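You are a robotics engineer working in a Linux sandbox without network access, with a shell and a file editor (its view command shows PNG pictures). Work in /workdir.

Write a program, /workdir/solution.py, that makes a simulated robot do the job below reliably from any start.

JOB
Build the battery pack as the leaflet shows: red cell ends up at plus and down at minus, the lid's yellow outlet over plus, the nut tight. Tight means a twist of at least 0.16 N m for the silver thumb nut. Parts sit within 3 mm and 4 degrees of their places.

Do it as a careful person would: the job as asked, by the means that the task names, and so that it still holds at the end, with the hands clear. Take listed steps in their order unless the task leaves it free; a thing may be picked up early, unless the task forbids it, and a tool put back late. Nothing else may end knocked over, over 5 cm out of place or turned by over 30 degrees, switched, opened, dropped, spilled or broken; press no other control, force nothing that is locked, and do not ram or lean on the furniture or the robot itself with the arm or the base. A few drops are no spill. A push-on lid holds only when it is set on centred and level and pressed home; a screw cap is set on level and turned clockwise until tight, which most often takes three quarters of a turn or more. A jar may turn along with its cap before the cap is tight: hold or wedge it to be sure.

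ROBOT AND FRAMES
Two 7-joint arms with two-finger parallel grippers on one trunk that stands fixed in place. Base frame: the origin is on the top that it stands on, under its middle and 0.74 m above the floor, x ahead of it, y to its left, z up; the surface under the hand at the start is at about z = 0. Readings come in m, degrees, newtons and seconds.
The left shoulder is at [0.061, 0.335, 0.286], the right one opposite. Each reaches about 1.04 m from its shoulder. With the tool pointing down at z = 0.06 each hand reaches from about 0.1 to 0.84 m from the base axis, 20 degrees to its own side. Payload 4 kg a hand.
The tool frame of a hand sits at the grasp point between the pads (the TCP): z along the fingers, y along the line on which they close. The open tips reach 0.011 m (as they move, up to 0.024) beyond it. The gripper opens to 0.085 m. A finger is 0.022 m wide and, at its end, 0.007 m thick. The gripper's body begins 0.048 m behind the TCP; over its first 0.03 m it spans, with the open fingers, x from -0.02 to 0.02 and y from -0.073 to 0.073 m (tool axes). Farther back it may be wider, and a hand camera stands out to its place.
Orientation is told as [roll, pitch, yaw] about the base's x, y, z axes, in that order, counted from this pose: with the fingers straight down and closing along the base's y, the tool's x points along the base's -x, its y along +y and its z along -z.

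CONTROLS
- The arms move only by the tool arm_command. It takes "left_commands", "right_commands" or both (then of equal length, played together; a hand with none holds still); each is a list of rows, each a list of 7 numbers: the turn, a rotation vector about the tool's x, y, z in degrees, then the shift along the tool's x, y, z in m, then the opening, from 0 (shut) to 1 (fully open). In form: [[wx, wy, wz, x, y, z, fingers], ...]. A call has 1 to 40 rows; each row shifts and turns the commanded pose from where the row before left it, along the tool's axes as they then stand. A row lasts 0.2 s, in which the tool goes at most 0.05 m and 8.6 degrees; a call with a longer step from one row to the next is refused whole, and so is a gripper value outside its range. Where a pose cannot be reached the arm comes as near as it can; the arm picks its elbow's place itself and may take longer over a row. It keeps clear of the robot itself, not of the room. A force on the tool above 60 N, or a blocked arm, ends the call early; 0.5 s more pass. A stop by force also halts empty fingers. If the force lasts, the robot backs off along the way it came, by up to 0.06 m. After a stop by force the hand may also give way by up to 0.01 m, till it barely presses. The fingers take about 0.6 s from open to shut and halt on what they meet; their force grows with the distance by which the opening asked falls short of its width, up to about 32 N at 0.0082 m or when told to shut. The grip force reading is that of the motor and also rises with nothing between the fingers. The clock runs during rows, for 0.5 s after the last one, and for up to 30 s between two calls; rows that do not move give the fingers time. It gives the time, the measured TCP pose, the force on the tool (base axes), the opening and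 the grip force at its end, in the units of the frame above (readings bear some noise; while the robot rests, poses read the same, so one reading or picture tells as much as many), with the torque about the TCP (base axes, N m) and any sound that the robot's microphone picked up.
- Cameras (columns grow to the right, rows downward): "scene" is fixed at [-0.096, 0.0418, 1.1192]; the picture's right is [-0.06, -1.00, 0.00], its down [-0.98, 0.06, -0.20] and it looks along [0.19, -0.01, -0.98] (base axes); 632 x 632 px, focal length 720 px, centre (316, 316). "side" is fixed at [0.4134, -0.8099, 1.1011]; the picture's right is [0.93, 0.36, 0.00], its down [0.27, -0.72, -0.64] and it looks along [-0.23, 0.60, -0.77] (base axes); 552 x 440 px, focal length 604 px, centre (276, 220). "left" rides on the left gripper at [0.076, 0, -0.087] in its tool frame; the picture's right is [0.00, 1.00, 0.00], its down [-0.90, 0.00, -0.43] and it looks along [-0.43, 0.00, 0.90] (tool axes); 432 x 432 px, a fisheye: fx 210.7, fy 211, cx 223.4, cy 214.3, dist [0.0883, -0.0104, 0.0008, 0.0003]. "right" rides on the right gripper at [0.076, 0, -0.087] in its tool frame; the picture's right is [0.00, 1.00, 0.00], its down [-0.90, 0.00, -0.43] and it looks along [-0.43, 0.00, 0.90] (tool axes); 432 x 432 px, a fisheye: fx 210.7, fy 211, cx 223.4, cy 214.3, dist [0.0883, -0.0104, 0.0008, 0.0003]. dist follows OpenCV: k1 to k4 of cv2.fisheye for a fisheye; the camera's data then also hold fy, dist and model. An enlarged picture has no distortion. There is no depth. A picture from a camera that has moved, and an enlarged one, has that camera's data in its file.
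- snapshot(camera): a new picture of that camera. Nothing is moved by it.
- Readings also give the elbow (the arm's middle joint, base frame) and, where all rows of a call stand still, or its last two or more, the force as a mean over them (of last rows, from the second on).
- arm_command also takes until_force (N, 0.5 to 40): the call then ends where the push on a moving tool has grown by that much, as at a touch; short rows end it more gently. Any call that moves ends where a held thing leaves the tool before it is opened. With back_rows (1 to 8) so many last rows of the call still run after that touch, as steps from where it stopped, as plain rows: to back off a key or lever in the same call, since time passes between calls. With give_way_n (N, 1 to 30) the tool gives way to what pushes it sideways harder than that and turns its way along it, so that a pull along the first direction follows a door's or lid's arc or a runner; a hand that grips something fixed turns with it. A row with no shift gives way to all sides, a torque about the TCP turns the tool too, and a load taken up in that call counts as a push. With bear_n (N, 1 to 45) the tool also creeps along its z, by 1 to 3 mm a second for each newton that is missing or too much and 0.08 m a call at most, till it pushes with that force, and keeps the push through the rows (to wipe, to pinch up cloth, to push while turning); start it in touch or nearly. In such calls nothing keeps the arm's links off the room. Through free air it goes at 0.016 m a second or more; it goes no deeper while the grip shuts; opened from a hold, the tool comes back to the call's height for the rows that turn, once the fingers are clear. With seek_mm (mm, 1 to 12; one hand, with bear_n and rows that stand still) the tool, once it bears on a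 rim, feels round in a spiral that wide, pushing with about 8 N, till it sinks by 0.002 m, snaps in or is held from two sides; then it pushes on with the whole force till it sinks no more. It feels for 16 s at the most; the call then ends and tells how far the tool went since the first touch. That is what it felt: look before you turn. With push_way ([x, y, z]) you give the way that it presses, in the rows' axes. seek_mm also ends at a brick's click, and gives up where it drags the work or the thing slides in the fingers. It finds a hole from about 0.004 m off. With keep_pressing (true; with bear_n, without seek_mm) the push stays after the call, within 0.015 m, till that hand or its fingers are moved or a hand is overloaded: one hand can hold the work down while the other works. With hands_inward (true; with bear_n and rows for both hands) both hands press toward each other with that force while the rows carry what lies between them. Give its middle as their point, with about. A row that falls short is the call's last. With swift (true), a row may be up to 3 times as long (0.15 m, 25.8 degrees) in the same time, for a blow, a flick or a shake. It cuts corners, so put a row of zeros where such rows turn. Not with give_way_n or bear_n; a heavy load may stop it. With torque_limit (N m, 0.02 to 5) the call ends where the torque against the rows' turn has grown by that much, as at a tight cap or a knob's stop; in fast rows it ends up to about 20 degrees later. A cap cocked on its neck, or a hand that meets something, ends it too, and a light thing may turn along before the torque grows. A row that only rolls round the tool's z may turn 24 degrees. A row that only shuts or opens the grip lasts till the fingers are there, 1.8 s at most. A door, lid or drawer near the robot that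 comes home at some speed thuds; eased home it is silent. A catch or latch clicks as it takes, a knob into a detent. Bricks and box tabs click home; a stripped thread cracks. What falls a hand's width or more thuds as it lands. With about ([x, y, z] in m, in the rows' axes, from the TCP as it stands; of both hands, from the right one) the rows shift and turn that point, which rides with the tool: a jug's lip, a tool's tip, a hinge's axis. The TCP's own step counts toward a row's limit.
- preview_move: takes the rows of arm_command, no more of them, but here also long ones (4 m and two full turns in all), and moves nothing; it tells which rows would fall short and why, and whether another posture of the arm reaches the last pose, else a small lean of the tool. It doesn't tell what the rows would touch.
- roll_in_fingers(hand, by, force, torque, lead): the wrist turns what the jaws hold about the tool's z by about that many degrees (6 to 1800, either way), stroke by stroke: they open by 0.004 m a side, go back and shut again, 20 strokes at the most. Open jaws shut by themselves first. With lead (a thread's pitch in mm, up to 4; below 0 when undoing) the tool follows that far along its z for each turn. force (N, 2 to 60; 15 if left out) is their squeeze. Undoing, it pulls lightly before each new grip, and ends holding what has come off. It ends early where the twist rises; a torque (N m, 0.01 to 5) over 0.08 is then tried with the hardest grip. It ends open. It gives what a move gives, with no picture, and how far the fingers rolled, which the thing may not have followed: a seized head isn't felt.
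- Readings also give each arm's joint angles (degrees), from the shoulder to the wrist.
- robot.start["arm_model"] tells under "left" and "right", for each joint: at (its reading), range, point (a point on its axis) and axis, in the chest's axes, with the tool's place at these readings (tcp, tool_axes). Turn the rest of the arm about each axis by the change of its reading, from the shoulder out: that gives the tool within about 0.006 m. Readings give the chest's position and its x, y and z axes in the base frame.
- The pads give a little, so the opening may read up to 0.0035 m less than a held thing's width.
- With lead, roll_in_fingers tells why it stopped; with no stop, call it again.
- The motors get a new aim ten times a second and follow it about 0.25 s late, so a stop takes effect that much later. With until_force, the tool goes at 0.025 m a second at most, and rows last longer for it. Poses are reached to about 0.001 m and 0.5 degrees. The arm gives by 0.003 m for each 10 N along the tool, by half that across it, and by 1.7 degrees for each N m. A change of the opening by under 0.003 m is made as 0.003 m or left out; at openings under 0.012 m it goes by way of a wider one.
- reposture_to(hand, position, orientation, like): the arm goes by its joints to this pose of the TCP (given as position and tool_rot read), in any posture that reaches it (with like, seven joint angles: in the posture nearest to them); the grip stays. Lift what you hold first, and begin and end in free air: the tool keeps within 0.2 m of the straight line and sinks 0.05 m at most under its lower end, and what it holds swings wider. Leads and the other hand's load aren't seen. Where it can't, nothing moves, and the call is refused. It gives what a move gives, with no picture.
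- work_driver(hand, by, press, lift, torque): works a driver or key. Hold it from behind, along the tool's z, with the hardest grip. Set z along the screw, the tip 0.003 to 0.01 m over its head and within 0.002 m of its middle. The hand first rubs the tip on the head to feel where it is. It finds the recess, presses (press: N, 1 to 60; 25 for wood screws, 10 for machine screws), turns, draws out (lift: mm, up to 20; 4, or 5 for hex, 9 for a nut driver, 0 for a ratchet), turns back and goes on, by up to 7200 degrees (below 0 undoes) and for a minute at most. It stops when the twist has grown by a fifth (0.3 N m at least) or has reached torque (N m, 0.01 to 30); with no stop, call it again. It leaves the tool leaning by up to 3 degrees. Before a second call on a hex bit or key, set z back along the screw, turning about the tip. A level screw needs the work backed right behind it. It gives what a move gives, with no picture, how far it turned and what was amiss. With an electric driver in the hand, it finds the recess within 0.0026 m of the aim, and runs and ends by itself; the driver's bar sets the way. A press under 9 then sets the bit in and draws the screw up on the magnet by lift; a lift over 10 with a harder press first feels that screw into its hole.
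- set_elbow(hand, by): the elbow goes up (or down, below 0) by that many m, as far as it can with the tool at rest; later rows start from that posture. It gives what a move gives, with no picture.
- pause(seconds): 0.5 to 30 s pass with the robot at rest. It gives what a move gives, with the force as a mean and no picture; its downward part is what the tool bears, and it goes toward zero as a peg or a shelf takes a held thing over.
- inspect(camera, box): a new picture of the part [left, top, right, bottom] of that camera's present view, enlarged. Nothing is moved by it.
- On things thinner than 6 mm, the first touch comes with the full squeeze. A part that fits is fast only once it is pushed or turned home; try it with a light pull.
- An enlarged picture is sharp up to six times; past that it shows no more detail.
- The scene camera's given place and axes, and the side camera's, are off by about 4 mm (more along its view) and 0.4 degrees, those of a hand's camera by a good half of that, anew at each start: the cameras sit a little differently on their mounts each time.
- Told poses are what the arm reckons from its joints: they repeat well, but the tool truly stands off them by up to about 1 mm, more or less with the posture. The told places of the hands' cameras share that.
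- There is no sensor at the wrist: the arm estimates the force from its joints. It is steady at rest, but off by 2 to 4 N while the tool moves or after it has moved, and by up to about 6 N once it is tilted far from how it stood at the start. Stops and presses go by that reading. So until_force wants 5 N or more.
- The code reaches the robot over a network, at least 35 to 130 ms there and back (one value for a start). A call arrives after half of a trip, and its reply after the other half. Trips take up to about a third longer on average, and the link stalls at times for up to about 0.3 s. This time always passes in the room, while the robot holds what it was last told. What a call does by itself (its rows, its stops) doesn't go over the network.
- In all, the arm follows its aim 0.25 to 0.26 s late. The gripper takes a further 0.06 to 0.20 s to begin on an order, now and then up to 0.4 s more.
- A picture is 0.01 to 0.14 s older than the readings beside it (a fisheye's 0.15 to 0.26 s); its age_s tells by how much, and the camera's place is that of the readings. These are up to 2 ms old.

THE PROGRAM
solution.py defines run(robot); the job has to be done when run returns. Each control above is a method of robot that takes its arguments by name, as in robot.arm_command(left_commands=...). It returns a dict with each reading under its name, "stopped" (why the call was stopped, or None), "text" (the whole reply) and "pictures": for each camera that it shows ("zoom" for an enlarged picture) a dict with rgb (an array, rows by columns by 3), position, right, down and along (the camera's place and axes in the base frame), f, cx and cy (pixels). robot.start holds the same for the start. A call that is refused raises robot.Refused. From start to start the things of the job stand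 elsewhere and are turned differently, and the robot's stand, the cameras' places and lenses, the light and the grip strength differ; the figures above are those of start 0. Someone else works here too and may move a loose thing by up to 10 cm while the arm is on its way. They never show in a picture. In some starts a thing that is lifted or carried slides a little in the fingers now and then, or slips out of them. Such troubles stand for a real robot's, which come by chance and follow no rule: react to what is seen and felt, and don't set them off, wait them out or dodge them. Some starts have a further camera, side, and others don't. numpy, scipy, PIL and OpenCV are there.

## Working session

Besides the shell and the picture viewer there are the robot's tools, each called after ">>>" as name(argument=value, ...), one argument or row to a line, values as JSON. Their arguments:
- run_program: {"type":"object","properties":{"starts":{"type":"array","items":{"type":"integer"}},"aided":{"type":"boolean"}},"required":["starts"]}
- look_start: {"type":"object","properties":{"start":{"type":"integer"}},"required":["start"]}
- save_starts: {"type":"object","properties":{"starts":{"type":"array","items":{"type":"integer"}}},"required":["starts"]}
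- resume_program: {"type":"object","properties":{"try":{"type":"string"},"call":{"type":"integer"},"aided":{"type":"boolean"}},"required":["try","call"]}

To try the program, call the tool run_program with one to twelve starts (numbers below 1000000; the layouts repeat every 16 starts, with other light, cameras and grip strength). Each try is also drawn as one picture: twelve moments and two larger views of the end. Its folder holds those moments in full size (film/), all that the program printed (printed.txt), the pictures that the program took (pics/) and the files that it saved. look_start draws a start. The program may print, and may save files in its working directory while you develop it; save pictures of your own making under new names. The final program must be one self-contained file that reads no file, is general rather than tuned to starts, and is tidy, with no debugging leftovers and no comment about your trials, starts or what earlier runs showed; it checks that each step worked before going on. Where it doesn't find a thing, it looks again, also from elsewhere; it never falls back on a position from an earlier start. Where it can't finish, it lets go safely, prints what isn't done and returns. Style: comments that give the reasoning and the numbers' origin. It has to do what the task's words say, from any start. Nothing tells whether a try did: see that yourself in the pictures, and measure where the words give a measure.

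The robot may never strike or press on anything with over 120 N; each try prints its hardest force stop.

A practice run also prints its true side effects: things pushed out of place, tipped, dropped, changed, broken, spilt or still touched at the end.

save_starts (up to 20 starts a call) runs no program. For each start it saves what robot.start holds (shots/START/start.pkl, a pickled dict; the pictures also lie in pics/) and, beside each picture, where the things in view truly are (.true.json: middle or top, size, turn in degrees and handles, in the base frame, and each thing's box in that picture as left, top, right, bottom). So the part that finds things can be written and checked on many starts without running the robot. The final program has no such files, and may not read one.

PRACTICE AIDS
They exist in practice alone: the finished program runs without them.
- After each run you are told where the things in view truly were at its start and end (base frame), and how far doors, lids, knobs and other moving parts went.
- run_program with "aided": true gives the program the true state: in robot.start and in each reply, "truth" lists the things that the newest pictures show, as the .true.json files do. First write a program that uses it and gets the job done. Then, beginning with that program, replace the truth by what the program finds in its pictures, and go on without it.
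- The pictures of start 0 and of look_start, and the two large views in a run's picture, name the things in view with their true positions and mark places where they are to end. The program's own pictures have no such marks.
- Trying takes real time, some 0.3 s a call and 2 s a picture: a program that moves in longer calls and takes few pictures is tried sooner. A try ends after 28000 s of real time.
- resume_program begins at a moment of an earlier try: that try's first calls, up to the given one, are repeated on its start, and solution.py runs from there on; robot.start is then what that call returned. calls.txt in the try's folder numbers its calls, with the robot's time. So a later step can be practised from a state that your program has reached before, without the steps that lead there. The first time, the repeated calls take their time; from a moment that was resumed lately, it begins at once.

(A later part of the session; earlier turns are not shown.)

```bash
cd /workdir; cat dev/src/60_job.py | head -420
```

```text
# ----------------------------------------------------------------------- job

PROOF = 0.2         # N m; a quarter more than the 0.16 that count as tight
MOST_STEPS = 40     # a smooth run takes 10
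HALF_TURN = pose(rotation=turn(Z, 180))


def extent(model):
    """Half the side of a picture that shows all of the model."""
    return 0.012 + (model.high - model.low).max() / 2


def refined(view, part):
    """The resting part's pose to a fraction of a millimetre."""
    if part.match < 0.6 and part.floor < 0:   # it may be propped on something
        propped = search(view, part, (0.004, 0.004, 0, 12, 12, 12), grounded=True)
        if propped.match > part.match + 0.12:
            return fit(propped, [view], (0.002, 0.002, 0.002, 3, 3, 3), reach=0.002)[0]
    play = 0.7 * (part.floor > 0)   # a cell can lean a little in its hole
    guesses = [part]
    if part.model is LID and part.up[2] < -0.9:   # with its outlet underneath, only its slope tells its ends apart
        guesses.append(dataclasses.replace(part, pose=nudged(part.pose, np.r_[0, 0, 0, 0, 0, 180])))
    return max((fit(guess, [view], (0.003, 0.003, 0.0002, play, play, 5), reach=0.002)[0] for guess in guesses),
               key=lambda thing: snugness(view, thing))


def as_resting(views, part):
    """The way of resting on the part's support that agrees best with views from different sides."""
    model, pixel = part.model, views[0].project(part.place)[0]
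    support = part.place[2] - min(model.rests, key=lambda rest: abs(rest[0][2] - part.up[2]))[1]
    trials = [search(views[0], Thing(model, pose(views[0].at_height(pixel, support + height), resting(up))),
                     (0.004, 0.004, 0, 0, 0, 180 * (abs(up[2]) < 1))) for up, height in model.rests]
    return max(trials, key=lambda trial: sum(view.match(trial) for view in views))


def as_held(view, load, tool):
    """The load as it now sits in the fingers; it can slide along the pads and pivot between them."""
    axes, model = tool[:3, :3], load.model
    before = Thing(model, tool @ load.pose)
    kept, _ = fit(before, [view], (0.001, 0.0005, 0.0002, 0.3, 0.3, 0.3), axes, reach=0.002)
    guesses = [before] + [search(view, before, (slide, 0, slide, 0, 2000 * slide, 0), axes)
                          for slide in (0.0015, 0.003, 0.005, 0.008, 0.012)]
    slid = [fit(guess, [view], (0.004, 0.0005, 0.004, 0.4, 6, 0.4), axes)[0] for guess in guesses]
    # One picture tells depth and tilt less well than they were known on the
    # table, so these are kept unless a change fits plainly better.
    held = max([kept, *slid], key=lambda thing: snugness(view, thing) * (1.2 if thing is kept else 1))
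    if view.match(held) < 0.5 * model.least:
        return None
    if model.is_round:   # it keeps its roll, which the fit has lost
        held.pose = pose(held.place, swing(before.pose[:3, 2], held.pose[:3, 2]) @ before.pose[:3, :3])
    return Thing(model, inv(tool) @ held.pose)


def height_over_seat(view, seat, shell):
    """How far the part's higher end stands above its seat, or None if none is there the right way round."""
    expected, axes = seated_at(seat, shell), shell.pose[:3, :3]
    if seat.model is SPACER:   # the cells stand 11 mm out of it
        rim = (CELL_RADIUS + 0.001) * around(16)
        for x in HOLES:
            view.hide(carried(shell.pose, np.vstack([rim + [x, 0, z] for z in (0.033, 0.044)])))
    play = 0 if seat.model.is_round else 1   # a bar can rock and turn a little on the post
    rough = search(view, expected, (0.0003, 0.0003, 0.003, 0, 2 * play, play), axes)
    found, _ = fit(rough, [view], (0.0003, 0.0003, 0.002, 1, 1 + play, 1), axes, reach=0.002)
    if view.match(found) < 0.45 * seat.model.least or apart(found.pose, expected.pose) > 0.002:
        return None
    return (spine(found) - spine(expected))[:, 2].max() if play else found.place[2] - expected.place[2]


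def plus_lead(view, shell):
    """By how much the red plus signs agree better with this pose of the shell than with it turned round."""
    side = carried(inv(shell), view.eye)[1]
    if abs(side) < 0.04:   # the signs are on the long faces
        return 0
    marks = np.array([(x + dx, np.sign(side) * BAR_HALF_WIDTH, z)
                      for x in HOLES[::2] for dx in (-0.002, 0, 0.002) for z in (-0.008, -0.010, -0.012)])
    return view.colour("red", carried(shell, marks)) - view.colour("red", carried(shell, marks * [-1, 1, 1]))


class Job:
    def __init__(self, robot):
        self.rig, self.bench = Rig(robot), Bench()
        self.arm = None        # the one at work
        self.is_tight = False

    # Getting about.

    def workers(self):
        """The arms that can reach round the shell, the nearest first."""
        if not self.bench.shell:
            return self.rig.arms
        reach = {arm: norm(arm.shoulder - self.bench.shell.place) for arm in self.rig.arms}
        return sorted((arm for arm in reach if reach[arm] <= max(0.68, min(reach.values()))), key=reach.get)

    def calibrated(self):
        return [arm for arm in self.rig.arms if arm.shell]

    def park(self, arm):
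        """Takes the hand up and away from the shell, out of the way of the cameras and the other arm."""
        away = -45 * np.sign((self.bench.shell.place[1] if self.bench.shell else 0) - arm.shoulder[1])
        goal = tool_pose(arm.shoulder + turn(Z, away) @ [0.33, 0, 0.07], away + 180)
        if apart(arm.aim, goal) > 0.01:
            arm.travel(goal, self.bench.room())

    def park_both(self):
        for arm in self.rig.arms * 2:   # one may have to wait for the other
            self.park(arm)

    def use(self, arm):
        for other in self.rig.arms:
            if other is not arm:
                self.park(other)
        self.arm = arm

    def go_over(self, goal):
        room = self.bench.room()
        if not self.arm.travel(self.arm.hover(goal, room, self.arm.outline()), room):
            raise Setback(f"the {self.arm.side} arm found no way to its goal")

    # Looking.

    def look_down(self, point, distance, half, yaw):
        """A view by the empty hand from above the point, as near the given yaw as is easy."""
        arm, room = self.arm, self.bench.room()
        if arm.opening < FULL_OPENING:
            arm.rise(room)
            arm.set_fingers(FULL_OPENING)
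        tools = [arm.hover(tool, room, arm.outline()) for tool in aimed_at(point, distance, arm, yaw)]
        tools.sort(key=lambda tool: arm.strain(tool) + abs(wrapped(yaw_of(tool) - yaw)) / 30
                   + angle(tool[:3, 2], -Z) / 5 + 30 * tool[2, 3])
        for tool in tools[:12]:
            if arm.travel(tool, room):
                return arm.camera.look(point, half)
        return None

    def views(self):
        """Views of the work area, ever more thorough: by the fixed cameras, then by hand from two sides."""
        shell, latest = self.bench.shell, (self.arm or self.rig.arms[0]).aim[:3, 3]
        if not shell:
            yield from (camera.look_wide() for camera in self.rig.cameras)
        self.park_both()
        middle = shell.place * [1, 1, 0] if shell else 0.28 * X
        for camera in self.rig.cameras:
            for dy in (-0.19, 0.19) if shell else (-0.55, -0.19, 0.19, 0.55):
                yield camera.look(middle + [0.03, dy, 0], 0.27)
        span = 0.3 if shell else 0.7
        spots = [middle + [dx, dy, 0] for dx in (-0.11, 0.11) for dy in np.arange(-span, span + 0.1, 0.2)]
        for spin, spot in itertools.product((0, 100), sorted(spots, key=lambda p: norm(p - latest))):
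            self.use(min(self.workers(), key=lambda arm: abs(norm((spot - arm.shoulder)[:2]) - 0.4)))
            yield self.look_down(spot, 0.3, 0.18, bearing(spot - self.arm.shoulder) + 180 + spin)

    def survey(self, is_enough):
        for view in filter(None, self.views()):
            self.bench.note(view)
            if is_enough():
                return

    def find_shell(self):
        for view in filter(None, self.views()):
            found = detect(view, SHELL)
            if found and found[0].match > SHELL.least:
                self.bench.shell = shell = found[0]
                break
        else:
            raise Setback("the shell is nowhere to be seen")
        self.park_both()
        for camera in self.rig.cameras:
            view = camera.look(shell.place, 0.12)
            for found in detect(view, SHELL)[:1] if view else []:
                if found.match > SHELL.least:
                    camera.gains = view.balance(found)
            if not self.bench.leaflets:
                self.bench.note_leaflets(camera.look_wide())
        self.survey(self.bench.is_complete)

    def calibrate(self, arm):
        """Measures the shell from all sides, and with it the camera's mount, and reads the signs.

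        Opposite views cancel the mount's sideways error; two heights tell its
        tilt from its shift.
        """
        self.use(arm)
        shell, views, guides = self.bench.shell, [], []
        row = bearing(shell.pose[:3, 0])
        for quarter in sorted(range(4), key=lambda k: arm.twist(tool_pose(shell.place, row + 90 * k))):
            view = self.look_down(shell.place, 0.09 if quarter % 2 else 0.17, 0.08, row + 90 * quarter)
            for found in detect(view, SHELL, expected=[shell.place], most=2)[:1] if view else []:
                if found.match > SHELL.least:
                    views.append(view)
                    guides.append(found.pose if found.pose[:3, 0] @ shell.pose[:3, 0] > 0 else found.pose @ HALF_TURN)
        lead = sum(plus_lead(view, guide) for view, guide in zip(views, guides))
        if len(views) < 3 or abs(lead) < 0.15:
            raise Setback(f"the {arm.side} camera did not show the shell and its signs clearly")
        shell, mount = fit(Thing(SHELL, guides[0]), views, (0.01, 0.01, 0, 0, 0, 3),
                           mount_doubt=(0.002, 0.002, 0.002, 0.3, 0.3, 0.3), guides=guides)
        arm.camera.mount, arm.camera.gains = mount, views[0].balance(Thing(SHELL, guides[0]))
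        arm.shell = self.bench.shell = Thing(SHELL, shell.pose if lead > 0 else shell.pose @ HALF_TURN)

    def look_closely(self, part, yaw):
        """The part as the hand sees it from close by; it is followed if it has been moved."""
        bench, model = self.bench, part.model
        for distance, half, spin in ((0.1, 0.085, 0), (0.2, 0.16, 0), (0.1, 0.085, 90), (0.1, 0.085, -90)):
            view = self.look_down(part.place, distance, half, yaw + spin)
            seen = [thing for thing in bench.note(view, close=True) if thing.model is model] if view else []
            if seen:
                nearest = min(seen, key=lambda thing: apart(thing.pose, part.pose) - 0.1 * thing.match)
                if half < 0.1 and apart(nearest.pose, part.pose) < 0.03:
                    if model is NUT:   # from one side it looks much the same upside down or leaning
                        other = self.look_down(nearest.place, distance, half, yaw_of(self.arm.aim) + 150)
                        nearest.pose = as_resting([view, other or view], nearest).pose
                    nearest.pose = refined(view, nearest).pose
                    return nearest
                part = nearest
        bench.forget(part)
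        bench.mirages.append(part)
        raise Setback(f"no {model.name} is where one seemed to be")

    def review(self, seats):
        """Looks at the pack, notes which of these seats are filled, and returns how high their parts stand."""
        arm, heights = self.arm, {}
        middle = carried(arm.shell.pose, np.mean([seat.place for seat in seats], axis=0))
        view = self.look_down(middle, 0.05, 0.075, yaw_of(arm.aim))
        if view is None:
            raise Setback("the pack could not be looked at")
        for seat in seats:
            height = height_over_seat(view, seat, arm.shell)
            if height is not None and -0.003 < height < 0.003 + THREAD * (seat.model is NUT):
                heights[seat] = height
        if any(seat not in self.bench.filled for seat in heights):
            self.bench.stalls = 0
        self.bench.filled = [seat for seat in self.bench.filled if seat not in seats] + list(heights)
        return heights

    # Handling.

    def choose(self, model):
        """A plan for the next part of this kind, made from a close look by the arm that carries it out."""
        bench = self.bench
        if not bench.candidates(model):
            self.survey(lambda: bench.candidates(model))
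        prices = {arm: 2 * (arm is not self.arm) + bench.whim() for arm in self.calibrated()}
        options = [(part, next(plans(part, prices, bench), None)) for part in bench.candidates(model)]
        # A part in the shell blocks a seat, and one that stands free is the most easily upset.
        options.sort(key=lambda pair: (not inside(bench.shell, pair[0].place),
                                       pair[1].moves_left if pair[1] else np.inf, pair[0].floor))
        for part, rough in options:
            for arm in sorted(prices, key=lambda a: norm(a.shoulder - part.place) - bool(rough and rough.arm is a)):
                self.use(arm)
                part = self.look_closely(part, yaw_of(rough.tool if rough else arm.aim))
                for plan in itertools.islice(plans(part, {arm: 0}, bench), 30):
                    if is_feasible(plan, bench):
                        return plan
            if part.floor < 0:
                self.drag(part)
                raise Setback(f"the {model.name} could not be taken where it lay")
        raise Setback(f"no {model.name} can be taken" if options else f"a {model.name} is nowhere to be seen")

    def drag(self, part):
        """Draws a part that is hemmed in, or too near a shoulder, into the open."""
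        options = [option for arm in self.calibrated() for option in drags(part, arm, self.bench) if option[0] < 100]
        if not options:
            return
        _, arm, start, shift = min(options, key=lambda option: option[0])
        self.use(arm)
        arm.set_fingers(0)
        self.go_over(start)
        if arm.lower(shifted(start, -0.004 * Z)):
            arm.press(straight(arm.aim, shifted(arm.aim, shift), 0.005))
            part.pose = shifted(part.pose, shift)

    def pick(self, plan):
        arm, part, name = plan.arm, plan.part, plan.part.model.name
        arm.set_fingers(plan.opening)
        self.go_over(plan.tool)
        self.bench.forget(part)   # from here on it is either taken or has to be sought anew
        # A last look from just above tells whether it still lies there.
        if arm.lower(shifted(plan.tool, 0.03 * Z)):
            raise Setback(f"the hand met something over the {name}")
        arm.move([arm.aim])
        view = arm.camera.look(part.place, extent(part.model))
        if view:
            seen = search(view, part, (0.002, 0.002, 0, 0, 0, 2))
            if seen.match < 0.6 * part.model.least or apart(seen.pose, part.pose) > 0.004:
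                raise Setback(f"the {name} is no longer where it was")
        if arm.lower(plan.tool) and arm.tool[2, 3] > plan.tool[2, 3] + 0.003:
            raise Setback(f"the hand met something at the {name}")
        if not arm.grip(plan.width):
            raise Setback(f"the fingers did not close on the {name}")
        # The pads square and centre the part; only its place along them depends on where the hand stopped.
        arm.load = plan.load
        arm.load.place[::2] = carried(inv(arm.tool), part.place)[::2]
        arm.rise(self.bench.room())

    def measure_load(self, goal):
        """Measures the load on the way to the goal, where bare table lies behind it in the picture."""
        arm, room = self.arm, self.bench.room()
        above = arm.hover(goal, room, arm.outline())
        eye, points = carried(above, arm.camera.frame[:3, 3]), spine(Thing(arm.load.model, above @ arm.load.pose))
        behind = eye + (points - eye) * np.minimum((eye[2] - 0.02) / np.maximum(eye[2] - points[:, 2:], 0.01), 3)
        offsets = sorted((radius * way for radius in (0.05, 0.08) for way in around(8)), key=lambda offset: (
            arm.strain(shifted(above, offset)) + 30 * norm(offset) - 200 * min(room.distance(behind + offset).min(), 0.03)))
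        for offset in offsets[:4]:
            if arm.travel(arm.hover(shifted(above, offset), room, arm.outline()), room):
                view = arm.camera.look(carried(arm.tool, arm.load.place), extent(arm.load.model))
                load = view and as_held(view, arm.load, arm.tool)
                if load:
                    arm.load = load
                    return True
        return False

    def adapted(self, plan, may_seat):
        """The plan with the best ending for the load as it now sits in the fingers."""
        arm, bench = plan.arm, self.bench
        room, load = bench.room(), arm.load
        spots = free_spots(arm, bench, room, load.model)
        options = [plan] * (may_seat and not plan.moves_left)
        options += [dataclasses.replace(plan, up=up, moves_left=1) for up in (plan.up, plan.part.up)]
        for option in options:
            found = endings(option, load, bench, room, spots, 12)
            if option.moves_left:
                found.sort(key=lambda ending: outlook(ending, load, self.calibrated(), bench))
            for ending in found:
                if arm.way_to(arm.hover(ending.release(load), room, arm.outline()), room, arm.outline()):
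                    return ending
        raise Setback(f"there is no place to put the {load.model.name}")

    def set_in(self, plan):
        """Lowers the load to its place; tells whether it went all the way down."""
        arm, goal = plan.arm, plan.release(plan.arm.load)
        self.go_over(goal)
        arm.lower(shifted(goal, -0.008 * Z))
        if plan.seat and arm.tool[2, 3] > goal[2, 3] + 0.003:   # on a rim: feel for the hole
            arm.press([arm.aim] * 2, seek_mm=3)
        return arm.tool[2, 3] < goal[2, 3] + 0.003

    def move_part(self, model):
        """Takes one part to its seat, or to a free spot from which it can be taken better."""
        plan = self.choose(model)
        self.pick(plan)
        arm, bench = plan.arm, self.bench
        for attempt in range(5):
            measured = self.measure_load(plan.release(arm.load))
            plan = self.adapted(plan, may_seat=measured and attempt < 3)
            if self.set_in(plan):
                break
            arm.rise(bench.room())
        else:
            raise Setback(f"the {model.name} would not go down")
        if plan.seat and model is NUT:
            self.start_thread()
        part = Thing(model, arm.tool @ arm.load.pose)
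        arm.set_fingers(plan.opening)
        if not plan.seat:
            bench.loose.append(part)
        elif not self.review([plan.seat]):
            raise Setback(f"the {model.name} is not in its seat")

    # The nut.

    def start_thread(self):
        """Turns the held nut clockwise about the post, by enough for it to stay on."""
        post, aim = pose(self.arm.shell.place), self.arm.aim
        self.arm.follow([post @ pose(-PITCH * a / 360 * Z, turn(Z, -a)) @ inv(post) @ aim for a in range(8, 160, 8)])

    def turn_nut(self, height, degrees, torque):
        """Rolls the nut, which stands so high over its seat; tells whether the twist rose to the torque."""
        arm, width = self.arm, 2 * NUT.high[0]
        # The tips reach 6 mm below the disc's middle, which leaves 4.5 mm to the lid.
        place = carried(arm.shell.pose, SEATS[-1].place) + (height + tip_length(width) - 0.006) * Z
        arm.set_fingers(width + 2 * SIDE_GAP)
        if norm(arm.aim[:3, 3] - place) < 0.008:
            arm.move(straight(arm.aim, tool_pose(place, yaw_of(arm.aim))))
        else:
            grip = tool_pose(place, bearing(place - arm.shoulder) + 180 + 60)
            self.go_over(grip)
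            if arm.lower(grip):
                raise Setback("the hand met something at the nut")
        stopped = self.rig.call("roll_in_fingers", hand=arm.side, by=degrees, force=60, torque=torque,
                                lead=np.copysign(1000 * PITCH, degrees))
        arm.aim = arm.tool
        return stopped is not None and "twist" in stopped

    def nut_height(self):
        height = self.review(SEATS[-1:]).get(SEATS[-1])
        if height is None:
            raise Setback("the nut is not on the post")
        return max(height, 0)

    def tighten(self):
        """Runs the nut down, in two goes or more, and pulls it tight."""
        before = self.nut_height()
        is_stiff = self.turn_nut(before, 1260, PROOF)
        height = self.nut_height()
        if not is_stiff:
            if height > before - PITCH:
                raise Setback("the nut does not go down")
        elif height > 0.002:   # it may be cross-threaded: back to the thread's start
            self.turn_nut(height, -360 * max(1, (THREAD - height) / PITCH), 1)
            raise Setback("the nut stopped short of the lid")
        else:
            # The wrist feels the twist somewhat early, so it is asked for about twice what is
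            # needed. Weak pads slip before that; the proof shows that the nut bears enough.
            for torque in (0.3, 0.3, 0.3):
                self.turn_nut(0, 60, torque)
            if not self.turn_nut(0, 60, PROOF):
                raise Setback("the nut does not bear the twist")
            self.is_tight = self.nut_height() < 0.002

    # The whole.

    def let_go(self):
        """Opens the hand, after lowering what it holds onto whatever is below, and lifts it clear."""
        arm = self.arm
        if arm is None:
            return
        if arm.load:
            arm.lower(shifted(arm.aim, -(lowest(arm.aim, arm.outline()) + 0.003) * Z))
        if arm.ordered == 0:
            arm.set_fingers(max(arm.opening, arm.reading("grip_width")) + 2 * SIDE_GAP)
        arm.rise(self.bench.room())
```

```bash
cd /workdir; sed -n 420,470p dev/src/60_job.py; cat dev/src/30_arm.py
```

```text
    def take_stock(self):
        """After a setback a part may have fallen anywhere, also into its seat."""
        if self.arm and self.arm.shell:
            self.review(self.bench.open_seats(self.bench.due()) or SEATS[-1:])
            self.survey(self.bench.is_complete)

    def step(self):
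        if self.bench.shell is None:
            return self.find_shell()
        # Both arms have to measure the shell while its holes still show.
        for arm in self.workers()[::-1]:
            if not arm.shell and not self.bench.filled:
                return self.calibrate(arm)
        self.bench.stalls += 1
        return self.move_part(self.bench.due()) if self.bench.due() else self.tighten()

    def undone(self):
        missing = [f"{len(self.bench.open_seats(model))} x {model.name} not in place"
                   for model in PARTS if self.bench.open_seats(model)]
        return missing + ["the nut not tightened"] * (not self.is_tight)


def attempt(robot, action):
    """Tells whether the action went through."""
    try:
        action()
    except (Setback, robot.Refused) as setback:
        print(f"Setback: {setback}")
        return False
    return True


def run(robot):
    job = Job(robot)
    for _ in range(MOST_STEPS):
        if not attempt(robot, job.step):
            attempt(robot, job.let_go)
            attempt(robot, job.take_stock)
        if job.is_tight:
            break
    attempt(robot, job.let_go)
    attempt(robot, job.park_both)
    print("Not done: " + "; ".join(job.undone()) if job.undone() else "The pack is built and the nut is tight.")
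# ---------------------------------------------------------------------- arms

FINGERS_DOWN = np.diag([-1.0, 1, -1])
FULL_OPENING = 0.085
PAD_HALF = 0.011           # half the width of a finger
WRIST = 0.31               # from the TCP back to the wrist's middle, as in the arm's model
UPPER_ARM, FOREARM = 0.42, 0.315
CARRY_HEIGHT = 0.108       # hand and load travel above the post, the highest thing on the mat
LIFTS = (0.03, 0.07, 0.13, 0.2)   # extra height for a way that would dip or pass too near something


class Setback(Exception):
    """A try at a step has come to nothing; the step is taken up anew."""


def tip_length(width):
    """How far the fingertips reach beyond the TCP at this opening."""
    return np.interp(width, [0, 0.03, 0.045, 0.065, 0.085], [0.024, 0.023, 0.0215, 0.0175, 0.011])


def finger_boxes(width):
    """Tip, finger and links of either side, as (low, high) corners in the tool frame."""
    gap, tip = width / 2, tip_length(width)
    boxes = [((-PAD_HALF, gap, tip - 0.007), (PAD_HALF, gap + 0.0075, tip)),
             ((-PAD_HALF, gap, tip - 0.037), (PAD_HALF, gap + 0.015, tip - 0.007)),
             ((-0.0195, gap + 0.002, -0.048), (0.0195, gap + 0.031, tip - 0.033))]
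    return boxes + [((x0, -y0, z0), (x1, -y1, z1)) for (x0, y0, z0), (x1, y1, z1) in boxes]


BODY_BOXES = [((-0.020, -0.068, -0.100), (0.020, 0.068, -0.048)),    # palm and knuckles
              ((-0.038, -0.040, -0.170), (0.038, 0.040, -0.080)),    # motor
              ((0.040, -0.016, -0.122), (0.096, 0.016, -0.080)),     # camera
              ((-0.056, -0.020, -0.122), (-0.030, 0.020, -0.083)),   # its plug
              ((0.030, -0.046, -0.168), (0.075, 0.046, -0.142)),     # the wrist's sensor
              ((-0.042, -0.042, -0.360), (0.042, 0.042, -0.170))]    # wrist


def skin(box, spacing, margin):
    """Points on a box's faces, each with the distance that it is to keep from things."""
    lines = [np.linspace(a, b, 2 + int(abs(b - a) / spacing)) for a, b in zip(*box)]
    points = np.array(list(itertools.product(*lines)))
    points = points[(np.isclose(points, box[0]) | np.isclose(points, box[1])).any(1)]
    return np.c_[points, np.full(len(points), margin)]


BODY_SKIN = np.vstack([skin(box, 0.022, 0.005) for box in BODY_BOXES])


@functools.cache
def hand_skin(width):
    return np.vstack([skin(box, 0.009, 0.0005) for box in finger_boxes(width)] + [BODY_SKIN])


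class Room:
    """What is in the way: boxes and upright cylinders, each as (pose, low, high, is round)."""

    def __init__(self, solids):
        low, high = (np.array([solid[i] for solid in solids], float) for i in (1, 2))
        self.inverse = inv(np.array([solid[0] for solid in solids]) @ pose((low + high) / 2))
        self.half = (high - low)[:, :, None] / 2
        self.is_round = np.array([solid[3] for solid in solids])

    def distance(self, points):
        """Each point's distance from the nearest solid; below 0 inside."""
        local = self.inverse[:, :3, :3] @ points.T + self.inverse[:, :3, 3:]
        radial = np.hypot(local[self.is_round, 0], local[self.is_round, 1])
        local[self.is_round, 0], local[self.is_round, 1] = radial, 0
        excess = abs(local) - self.half
        return (norm(np.maximum(excess, 0), axis=1) + np.minimum(excess.max(1), 0)).min(0)

    def clearance(self, tool, outline):
        """The room to spare round the outline at this pose of the tool; below 0 where it does not fit."""
        points = carried(tool, outline[:, :3])
        if np.any(points[:, 2] < outline[:, 3]):
            return -1.0
        return (self.distance(points) - outline[:, 3]).min()


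def lowest(tool, outline):
    return carried(tool, outline[:, :3])[:, 2].min()


def solid(thing):
    return thing.pose, thing.model.low, thing.model.high, thing.model.is_round


def tool_pose(place, yaw, lean=np.zeros(3)):
    """Fingers down, turned by `yaw`, then leaned by a level rotation vector."""
    return pose(place, Rotation.from_rotvec(lean, degrees=True).as_matrix() @ turn(Z, yaw) @ FINGERS_DOWN)


def yaw_of(tool):
    upright = tool[:3, :3] @ FINGERS_DOWN
    return np.degrees(np.arctan2(upright[1, 0] - upright[0, 1], upright[0, 0] + upright[1, 1]))


def straight(start, end, stride=0.03):
    """Poses from start to end, the short way, no further apart than a row may go."""
    step = np.r_[end[:3, 3] - start[:3, 3], turn_vector(end[:3, :3] @ start[:3, :3].T)]
    count = int(max(norm(step[:3]) / stride, norm(step[3:]) / 8)) + 1
    return list(nudged(start, np.outer(np.arange(1, count + 1) / count, step)))


@dataclasses.dataclass(eq=False)
class Stop:
    """A place on an arm's way."""
    tool: np.ndarray
    joints: np.ndarray


class Arm:
    """One arm, with the pose that it was last told (`aim`) and what it holds (`load`)."""

    def __init__(self, rig, side):
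        self.rig, self.side = rig, side
        start = rig.robot.start
        self.shoulder = np.add(start["chest position"], start["arm_model"][side]["point"][1])
        self.joint_ends = np.array(start["arm_model"][side]["range"])[:, 1]
        way = 1 if side == "right" else -1   # the joints about a link's length turn the other way on the left
        self.signs = np.array([way, 1, -way, 1, -way, 1, -way])
        self.aim, self.opening, self.ordered = self.tool, FULL_OPENING, FULL_OPENING
        self.load = None    # a Thing, with its pose in the tool frame
        self.shell = None   # the shell as this arm reckons it, once it has looked
        self.camera = Camera(rig.robot, side, self.blinds, self)

    def reading(self, name):
        return np.array(self.rig.readings[f"{self.side}_{name}"], float)

    @property
    def tool(self):
        rotation = Rotation.from_euler("xyz", self.reading("tool_rot"), degrees=True).as_matrix()
        return pose(self.reading("position"), rotation @ FINGERS_DOWN)

    def blinds(self):
        """The corners of the parts of the hand that its camera sees."""
        boxes = finger_boxes(float(self.reading("grip_width"))) + [((-0.02, -0.068, -0.078), (0.02, 0.068, -0.048))]
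        return [carried(self.tool, corners(*box)) for box in boxes]

    def outline(self):
        """Points on the hand and its load, in the tool frame."""
        points = hand_skin(round(self.opening, 3))
        return np.vstack([points, load_skin(self.load)]) if self.load else points

    def solids(self):
        """The links and the hand, with 2 cm or so to spare."""
        joints = self.shoulder, self.reading("elbow"), carried(self.tool, -WRIST * Z)
        links = [(pose(a, resting(unit(b - a)).T), (-0.07, -0.07, -0.07), (0.07, 0.07, norm(b - a) + 0.07), True)
                 for a, b in zip(joints, joints[1:])]
        return links + [(self.tool, (-0.085, -0.1, -WRIST), (0.125, 0.1, 0.05), False)]

    # What the arm can reach. The links' small sideways offsets are left out,
    # which puts the tool off by some 6 mm; the robot works out the exact angles.

    def posture(self, tool, like=0):
        """The joint angles for this pose, with the elbow as high as it goes and the forearm twisted most nearly `like`."""
        wrist = carried(tool, -WRIST * Z) - self.shoulder
        bend = np.arccos(np.clip((wrist @ wrist - UPPER_ARM ** 2 - FOREARM ** 2) / (2 * UPPER_ARM * FOREARM), -1, 1))
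        pitch = np.radians(angle(Z, wrist)) - np.arctan2(FOREARM * np.sin(bend), UPPER_ARM + FOREARM * np.cos(bend))
        hand = (turn(Z, bearing(wrist)) @ turn(Y, np.degrees(pitch + bend))).T @ tool[:3, :3]
        twist = np.radians(like * self.signs[4])
        way = np.copysign(1, hand[:2, 2] @ [np.cos(twist), np.sin(twist)])   # the wrist can bend either way
        return self.signs * [bearing(wrist), np.degrees(pitch), 0, np.degrees(bend), bearing(way * hand[:, 2]),
                             way * angle(Z, hand[:, 2]), bearing(way * hand[2] * [1, -1, 0])]

    def tools_at(self, joints):
        """The tool's pose for each row of joint angles."""
        rotation, place = np.eye(3), self.shoulder
        for angles, axis, length in zip((joints * self.signs).T, (Z, Y) * 4, (0, UPPER_ARM, 0, FOREARM, 0, 0, WRIST)):
            rotation = rotation @ turn(axis, angles)
            place = place + length * rotation[:, :, 2]
        return pose(place, rotation @ turn(Z, 180))

    def twist(self, tool):
        """How far the last joint is turned anticlockwise from having the camera face away from the shoulder."""
        return -(self.posture(tool) * self.signs)[6]

    def strain(self, tool):
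        """A cost for nearing the joints' ends or a straight wrist; infinite beyond the ends."""
        wrist = carried(tool, -WRIST * Z) - self.shoulder
        if not 0.25 < norm(wrist) < 0.728 or norm(wrist[:2]) < 0.12:
            return np.inf
        *_, bend, twist = joints = abs(self.posture(tool))
        if np.any(joints > self.joint_ends - [20, 5, 5, 0, 5, 5, 10]):
            return np.inf
        return (twist / 125) ** 4 + max(0, 0.28 - norm(wrist), norm(wrist) - 0.69) * 30 + max(0, 2 - bend / 10)

    def rows(self, path):
        path = [self.aim, *path]
        moves = [inv(a) @ b for a, b in zip(path, path[1:])]
        order = self.ordered / FULL_OPENING
        return {f"{self.side}_commands": [[*map(float, turn_vector(move[:3, :3])), *map(float, move[:3, 3]), order]
                                          for move in moves]}

    def can_reach(self, tool):
        """Whether the robot knows a posture for this pose that is clear of itself."""
        text = self.rig.robot.preview_move(**self.rows([tool]))["text"]
        return "every row is in reach" in text or "another posture of the arm reaches" in text

    def hover(self, tool, room, outline):
        """The pose above this one at which the hand may travel: clear of tall things too, if it can be."""
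        low = shifted(tool, max(0, CARRY_HEIGHT - lowest(tool, outline)) * Z)
        for lift in np.arange(0, 0.36 - low[2, 3], 0.015):
            above = shifted(low, lift * Z)
            if self.strain(above) == np.inf:
                break
            if room.clearance(above, outline) >= 0.006:
                return above
        return low

    def surroundings(self, room):
        return [room] + [Room(arm.solids()) for arm in self.rig.arms if arm is not self]

    def leg(self, start, end, rooms, outline):
        """Stops along the way on which all joints turn evenly; none if the hand does not stay high and clear.

        The robot accepts only ways that keep near a straight line, as they do
        while no joint but the last turns by more than 50 degrees.
        """
        change = abs(end.joints - start.joints)
        count = 1 + int(change[:6].max() / 50)
        each = 1 + int(change.max() / 3 / count)
        joints = np.linspace(start.joints, end.joints, count * each + 1)
        path = self.tools_at(joints)
        path[:, :3, 3] += np.linspace(start.tool[:3, 3] - path[0, :3, 3], end.tool[:3, 3] - path[-1, :3, 3], len(path))
        # The way may be as narrow as its ends are, and as low as its start.
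        margins = [min(0.006, *(room.clearance(stop.tool, outline) for stop in (start, end))) - 0.003 for room in rooms]
        floor = min(CARRY_HEIGHT, lowest(start.tool, outline)) - 0.006
        for tool in path:
            if lowest(tool, outline) < floor or any(room.clearance(tool, outline) < margin
                                                    for room, margin in zip(rooms, margins)):
                return []
        return [*map(Stop, path[each:-1:each], joints[each:-1:each]), end]

    def drawn_in(self, tool):
        """A pose on the way to or from this one, with the hand upright in the open space before the shoulder."""
        ahead = np.clip(bearing(tool[:3, 3] - self.shoulder), -50, 50)
        return tool_pose(self.shoulder + turn(Z, ahead) @ [0.33, 0, 0.07], ahead + 180 + np.clip(self.twist(tool), -90, 90))

    def route(self, start, goal, room, outline):
        """The stops of the shortest clear way from a stop to a pose, if there is any.

        The way may rise at either end and pass through the space before the shoulder.
        """
        rooms = self.surroundings(room)
        leg = functools.cache(lambda a, b: self.leg(a, b, rooms, outline))

        def stops(tools, like=0):
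            return [Stop(tool, self.posture(tool, like)) for tool in tools
                    if self.strain(tool) < np.inf and min(room.clearance(tool, outline) for room in rooms) >= 0]

        ends = stops([goal])
        choices = [stops([shifted(start.tool, lift * Z) for lift in LIFTS], start.joints[4]),
                   stops([self.drawn_in(start.tool)]), stops([self.drawn_in(goal)]),
                   stops([shifted(goal, lift * Z) for lift in LIFTS])] if ends else []
        ways = [[start, *filter(None, way)] for way in itertools.product(*([None, *vias] for vias in choices), ends)]
        ways.sort(key=lambda way: sum(20 + norm(b.joints - a.joints) for a, b in zip(way, way[1:])))
        for way in ways:
            if all(map(leg, way, way[1:])):
                return sum(map(leg, way, way[1:]), [])
        return []

    def way_to(self, goal, room, outline):
        return self.route(Stop(self.aim, self.reading("joint angles")), goal, room, outline)

    # Moving.

    def act(self, end, control, **arguments):
        """Makes one call that is to end at this pose, and returns why it was stopped, or None."""
        stopped = self.rig.call(control, **arguments)
        self.aim = self.tool if stopped else end
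        if self.load and self.reading("grip_width") < self.opening - 0.005:
            name, self.load = self.load.model.name, None
            raise Setback(f"the {name} slipped out of the fingers")
        return stopped

    def follow(self, path, **options):
        for first in range(0, len(path), 40):
            leg = path[first:first + 40]
            stopped = self.act(leg[-1], "arm_command", **self.rows(leg), **options)
            if stopped:
                return stopped
        return None

    def move(self, path):
        """Follows a path through free air and comes to rest at its end."""
        end = path[-1]
        for _ in range(3):
            # The arm lags by 0.25 s and the pictures by as much again.
            stopped = self.follow(path + [end] * 3)
            if stopped:
                raise Setback(f"the {self.side} arm was stopped: {stopped}")
            error = np.r_[self.tool[:3, 3] - end[:3, 3], turn_vector(self.tool[:3, :3] @ end[:3, :3].T)]
            if norm(error[:3]) < 0.0012 and norm(error[3:]) < 0.8:
                # Part of the error is chance and part has crept into the aim.
                self.aim = nudged(end, error / 2)
                return
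            self.aim = self.tool
            if norm(error[:3]) > 0.02:
                break
            path = straight(self.aim, end)
        raise Setback(f"the {self.side} arm did not reach its goal")

    def swing_to(self, stop):
        """Goes by the joints, which unlike long rows keeps the elbow up; tells whether the robot agreed."""
        angles = Rotation.from_matrix(stop.tool[:3, :3] @ FINGERS_DOWN).as_euler("xyz", degrees=True)
        try:
            stopped = self.act(stop.tool, "reposture_to", hand=self.side, position=stop.tool[:3, 3].tolist(),
                               orientation=angles.tolist(), like=stop.joints.tolist())
        except self.rig.robot.Refused:
            return False
        if stopped:
            raise Setback(f"the {self.side} arm was stopped: {stopped}")
        return True

    def travel(self, goal, room):
        """Goes to a pose in free air; tells whether there was a way."""
        self.rise(room)
        stops = self.way_to(goal, room, self.outline())
        if not stops or not all(map(self.swing_to, stops)):
            return False
        self.move([goal])
        return True

    def rise(self, room):
        """Goes straight up to where the hand may travel, or as far as the joints let it."""
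        above = self.hover(self.aim, room, self.outline())
        if above[2, 3] > self.aim[2, 3] + 0.002:
            stopped = self.follow(straight(self.aim, above, 0.02) + [above])
            if stopped:
                raise Setback(f"the {self.side} arm was stopped: {stopped}")
            self.aim = self.tool

    def lower(self, goal, force=9):
        """Goes down to the goal, gently, or till it meets something; tells whether it did meet."""
        met = self.follow(straight(self.aim, goal, 0.01), until_force=force) is not None
        if met:   # the aim stays on the way down
            self.aim = shifted(goal, (self.tool[2, 3] - goal[2, 3]) * Z)
        return met

    def press(self, path, **options):
        """Follows the path while bearing down with 12 N, twice the most by which the force reading errs."""
        self.follow(path, bear_n=12, push_way=(-self.aim[2, :3]).tolist(), **options)
        self.aim = self.tool

    def set_fingers(self, width):
        if width > 0:
            self.load = None
        self.opening = self.ordered = min(width, FULL_OPENING)
        self.follow([self.aim] * 3)

    def grip(self, width):
        """Shuts the fingers; tells whether they stopped on something of that width."""
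        self.set_fingers(0)
        self.opening = width
        return -0.004 < self.reading("grip_width") - width < 0.002


def load_skin(load):
    points = skin((load.model.low, load.model.high), 0.02, 0.0)
    return np.c_[carried(load.pose, points[:, :3]), points[:, 3]]


class Rig:
    """The robot, with its latest readings."""

    def __init__(self, robot):
        self.robot, self.readings = robot, robot.start
        self.arms = [Arm(self, "right"), Arm(self, "left")]
        self.cameras = [Camera(robot, name, self.blinds) for name in ("scene", "side")
                        if name in robot.start["pictures"]]

    def blinds(self):
        """The corners of boxes that lie within the arms' links."""
        cube, boxes = corners([-0.03] * 3, [0.03] * 3), []
        for arm in self.arms:
            joints = [arm.shoulder * [1, 1, 0], arm.shoulder, arm.reading("elbow"),
                      *carried(arm.tool, [-WRIST * Z, -0.06 * Z])]
            boxes += [np.vstack([a + cube, b + cube]) for a, b in zip(joints, joints[1:])]
        return boxes

    def call(self, control, **arguments):
        self.readings = getattr(self.robot, control)(**arguments)
        return self.readings["stopped"]
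```

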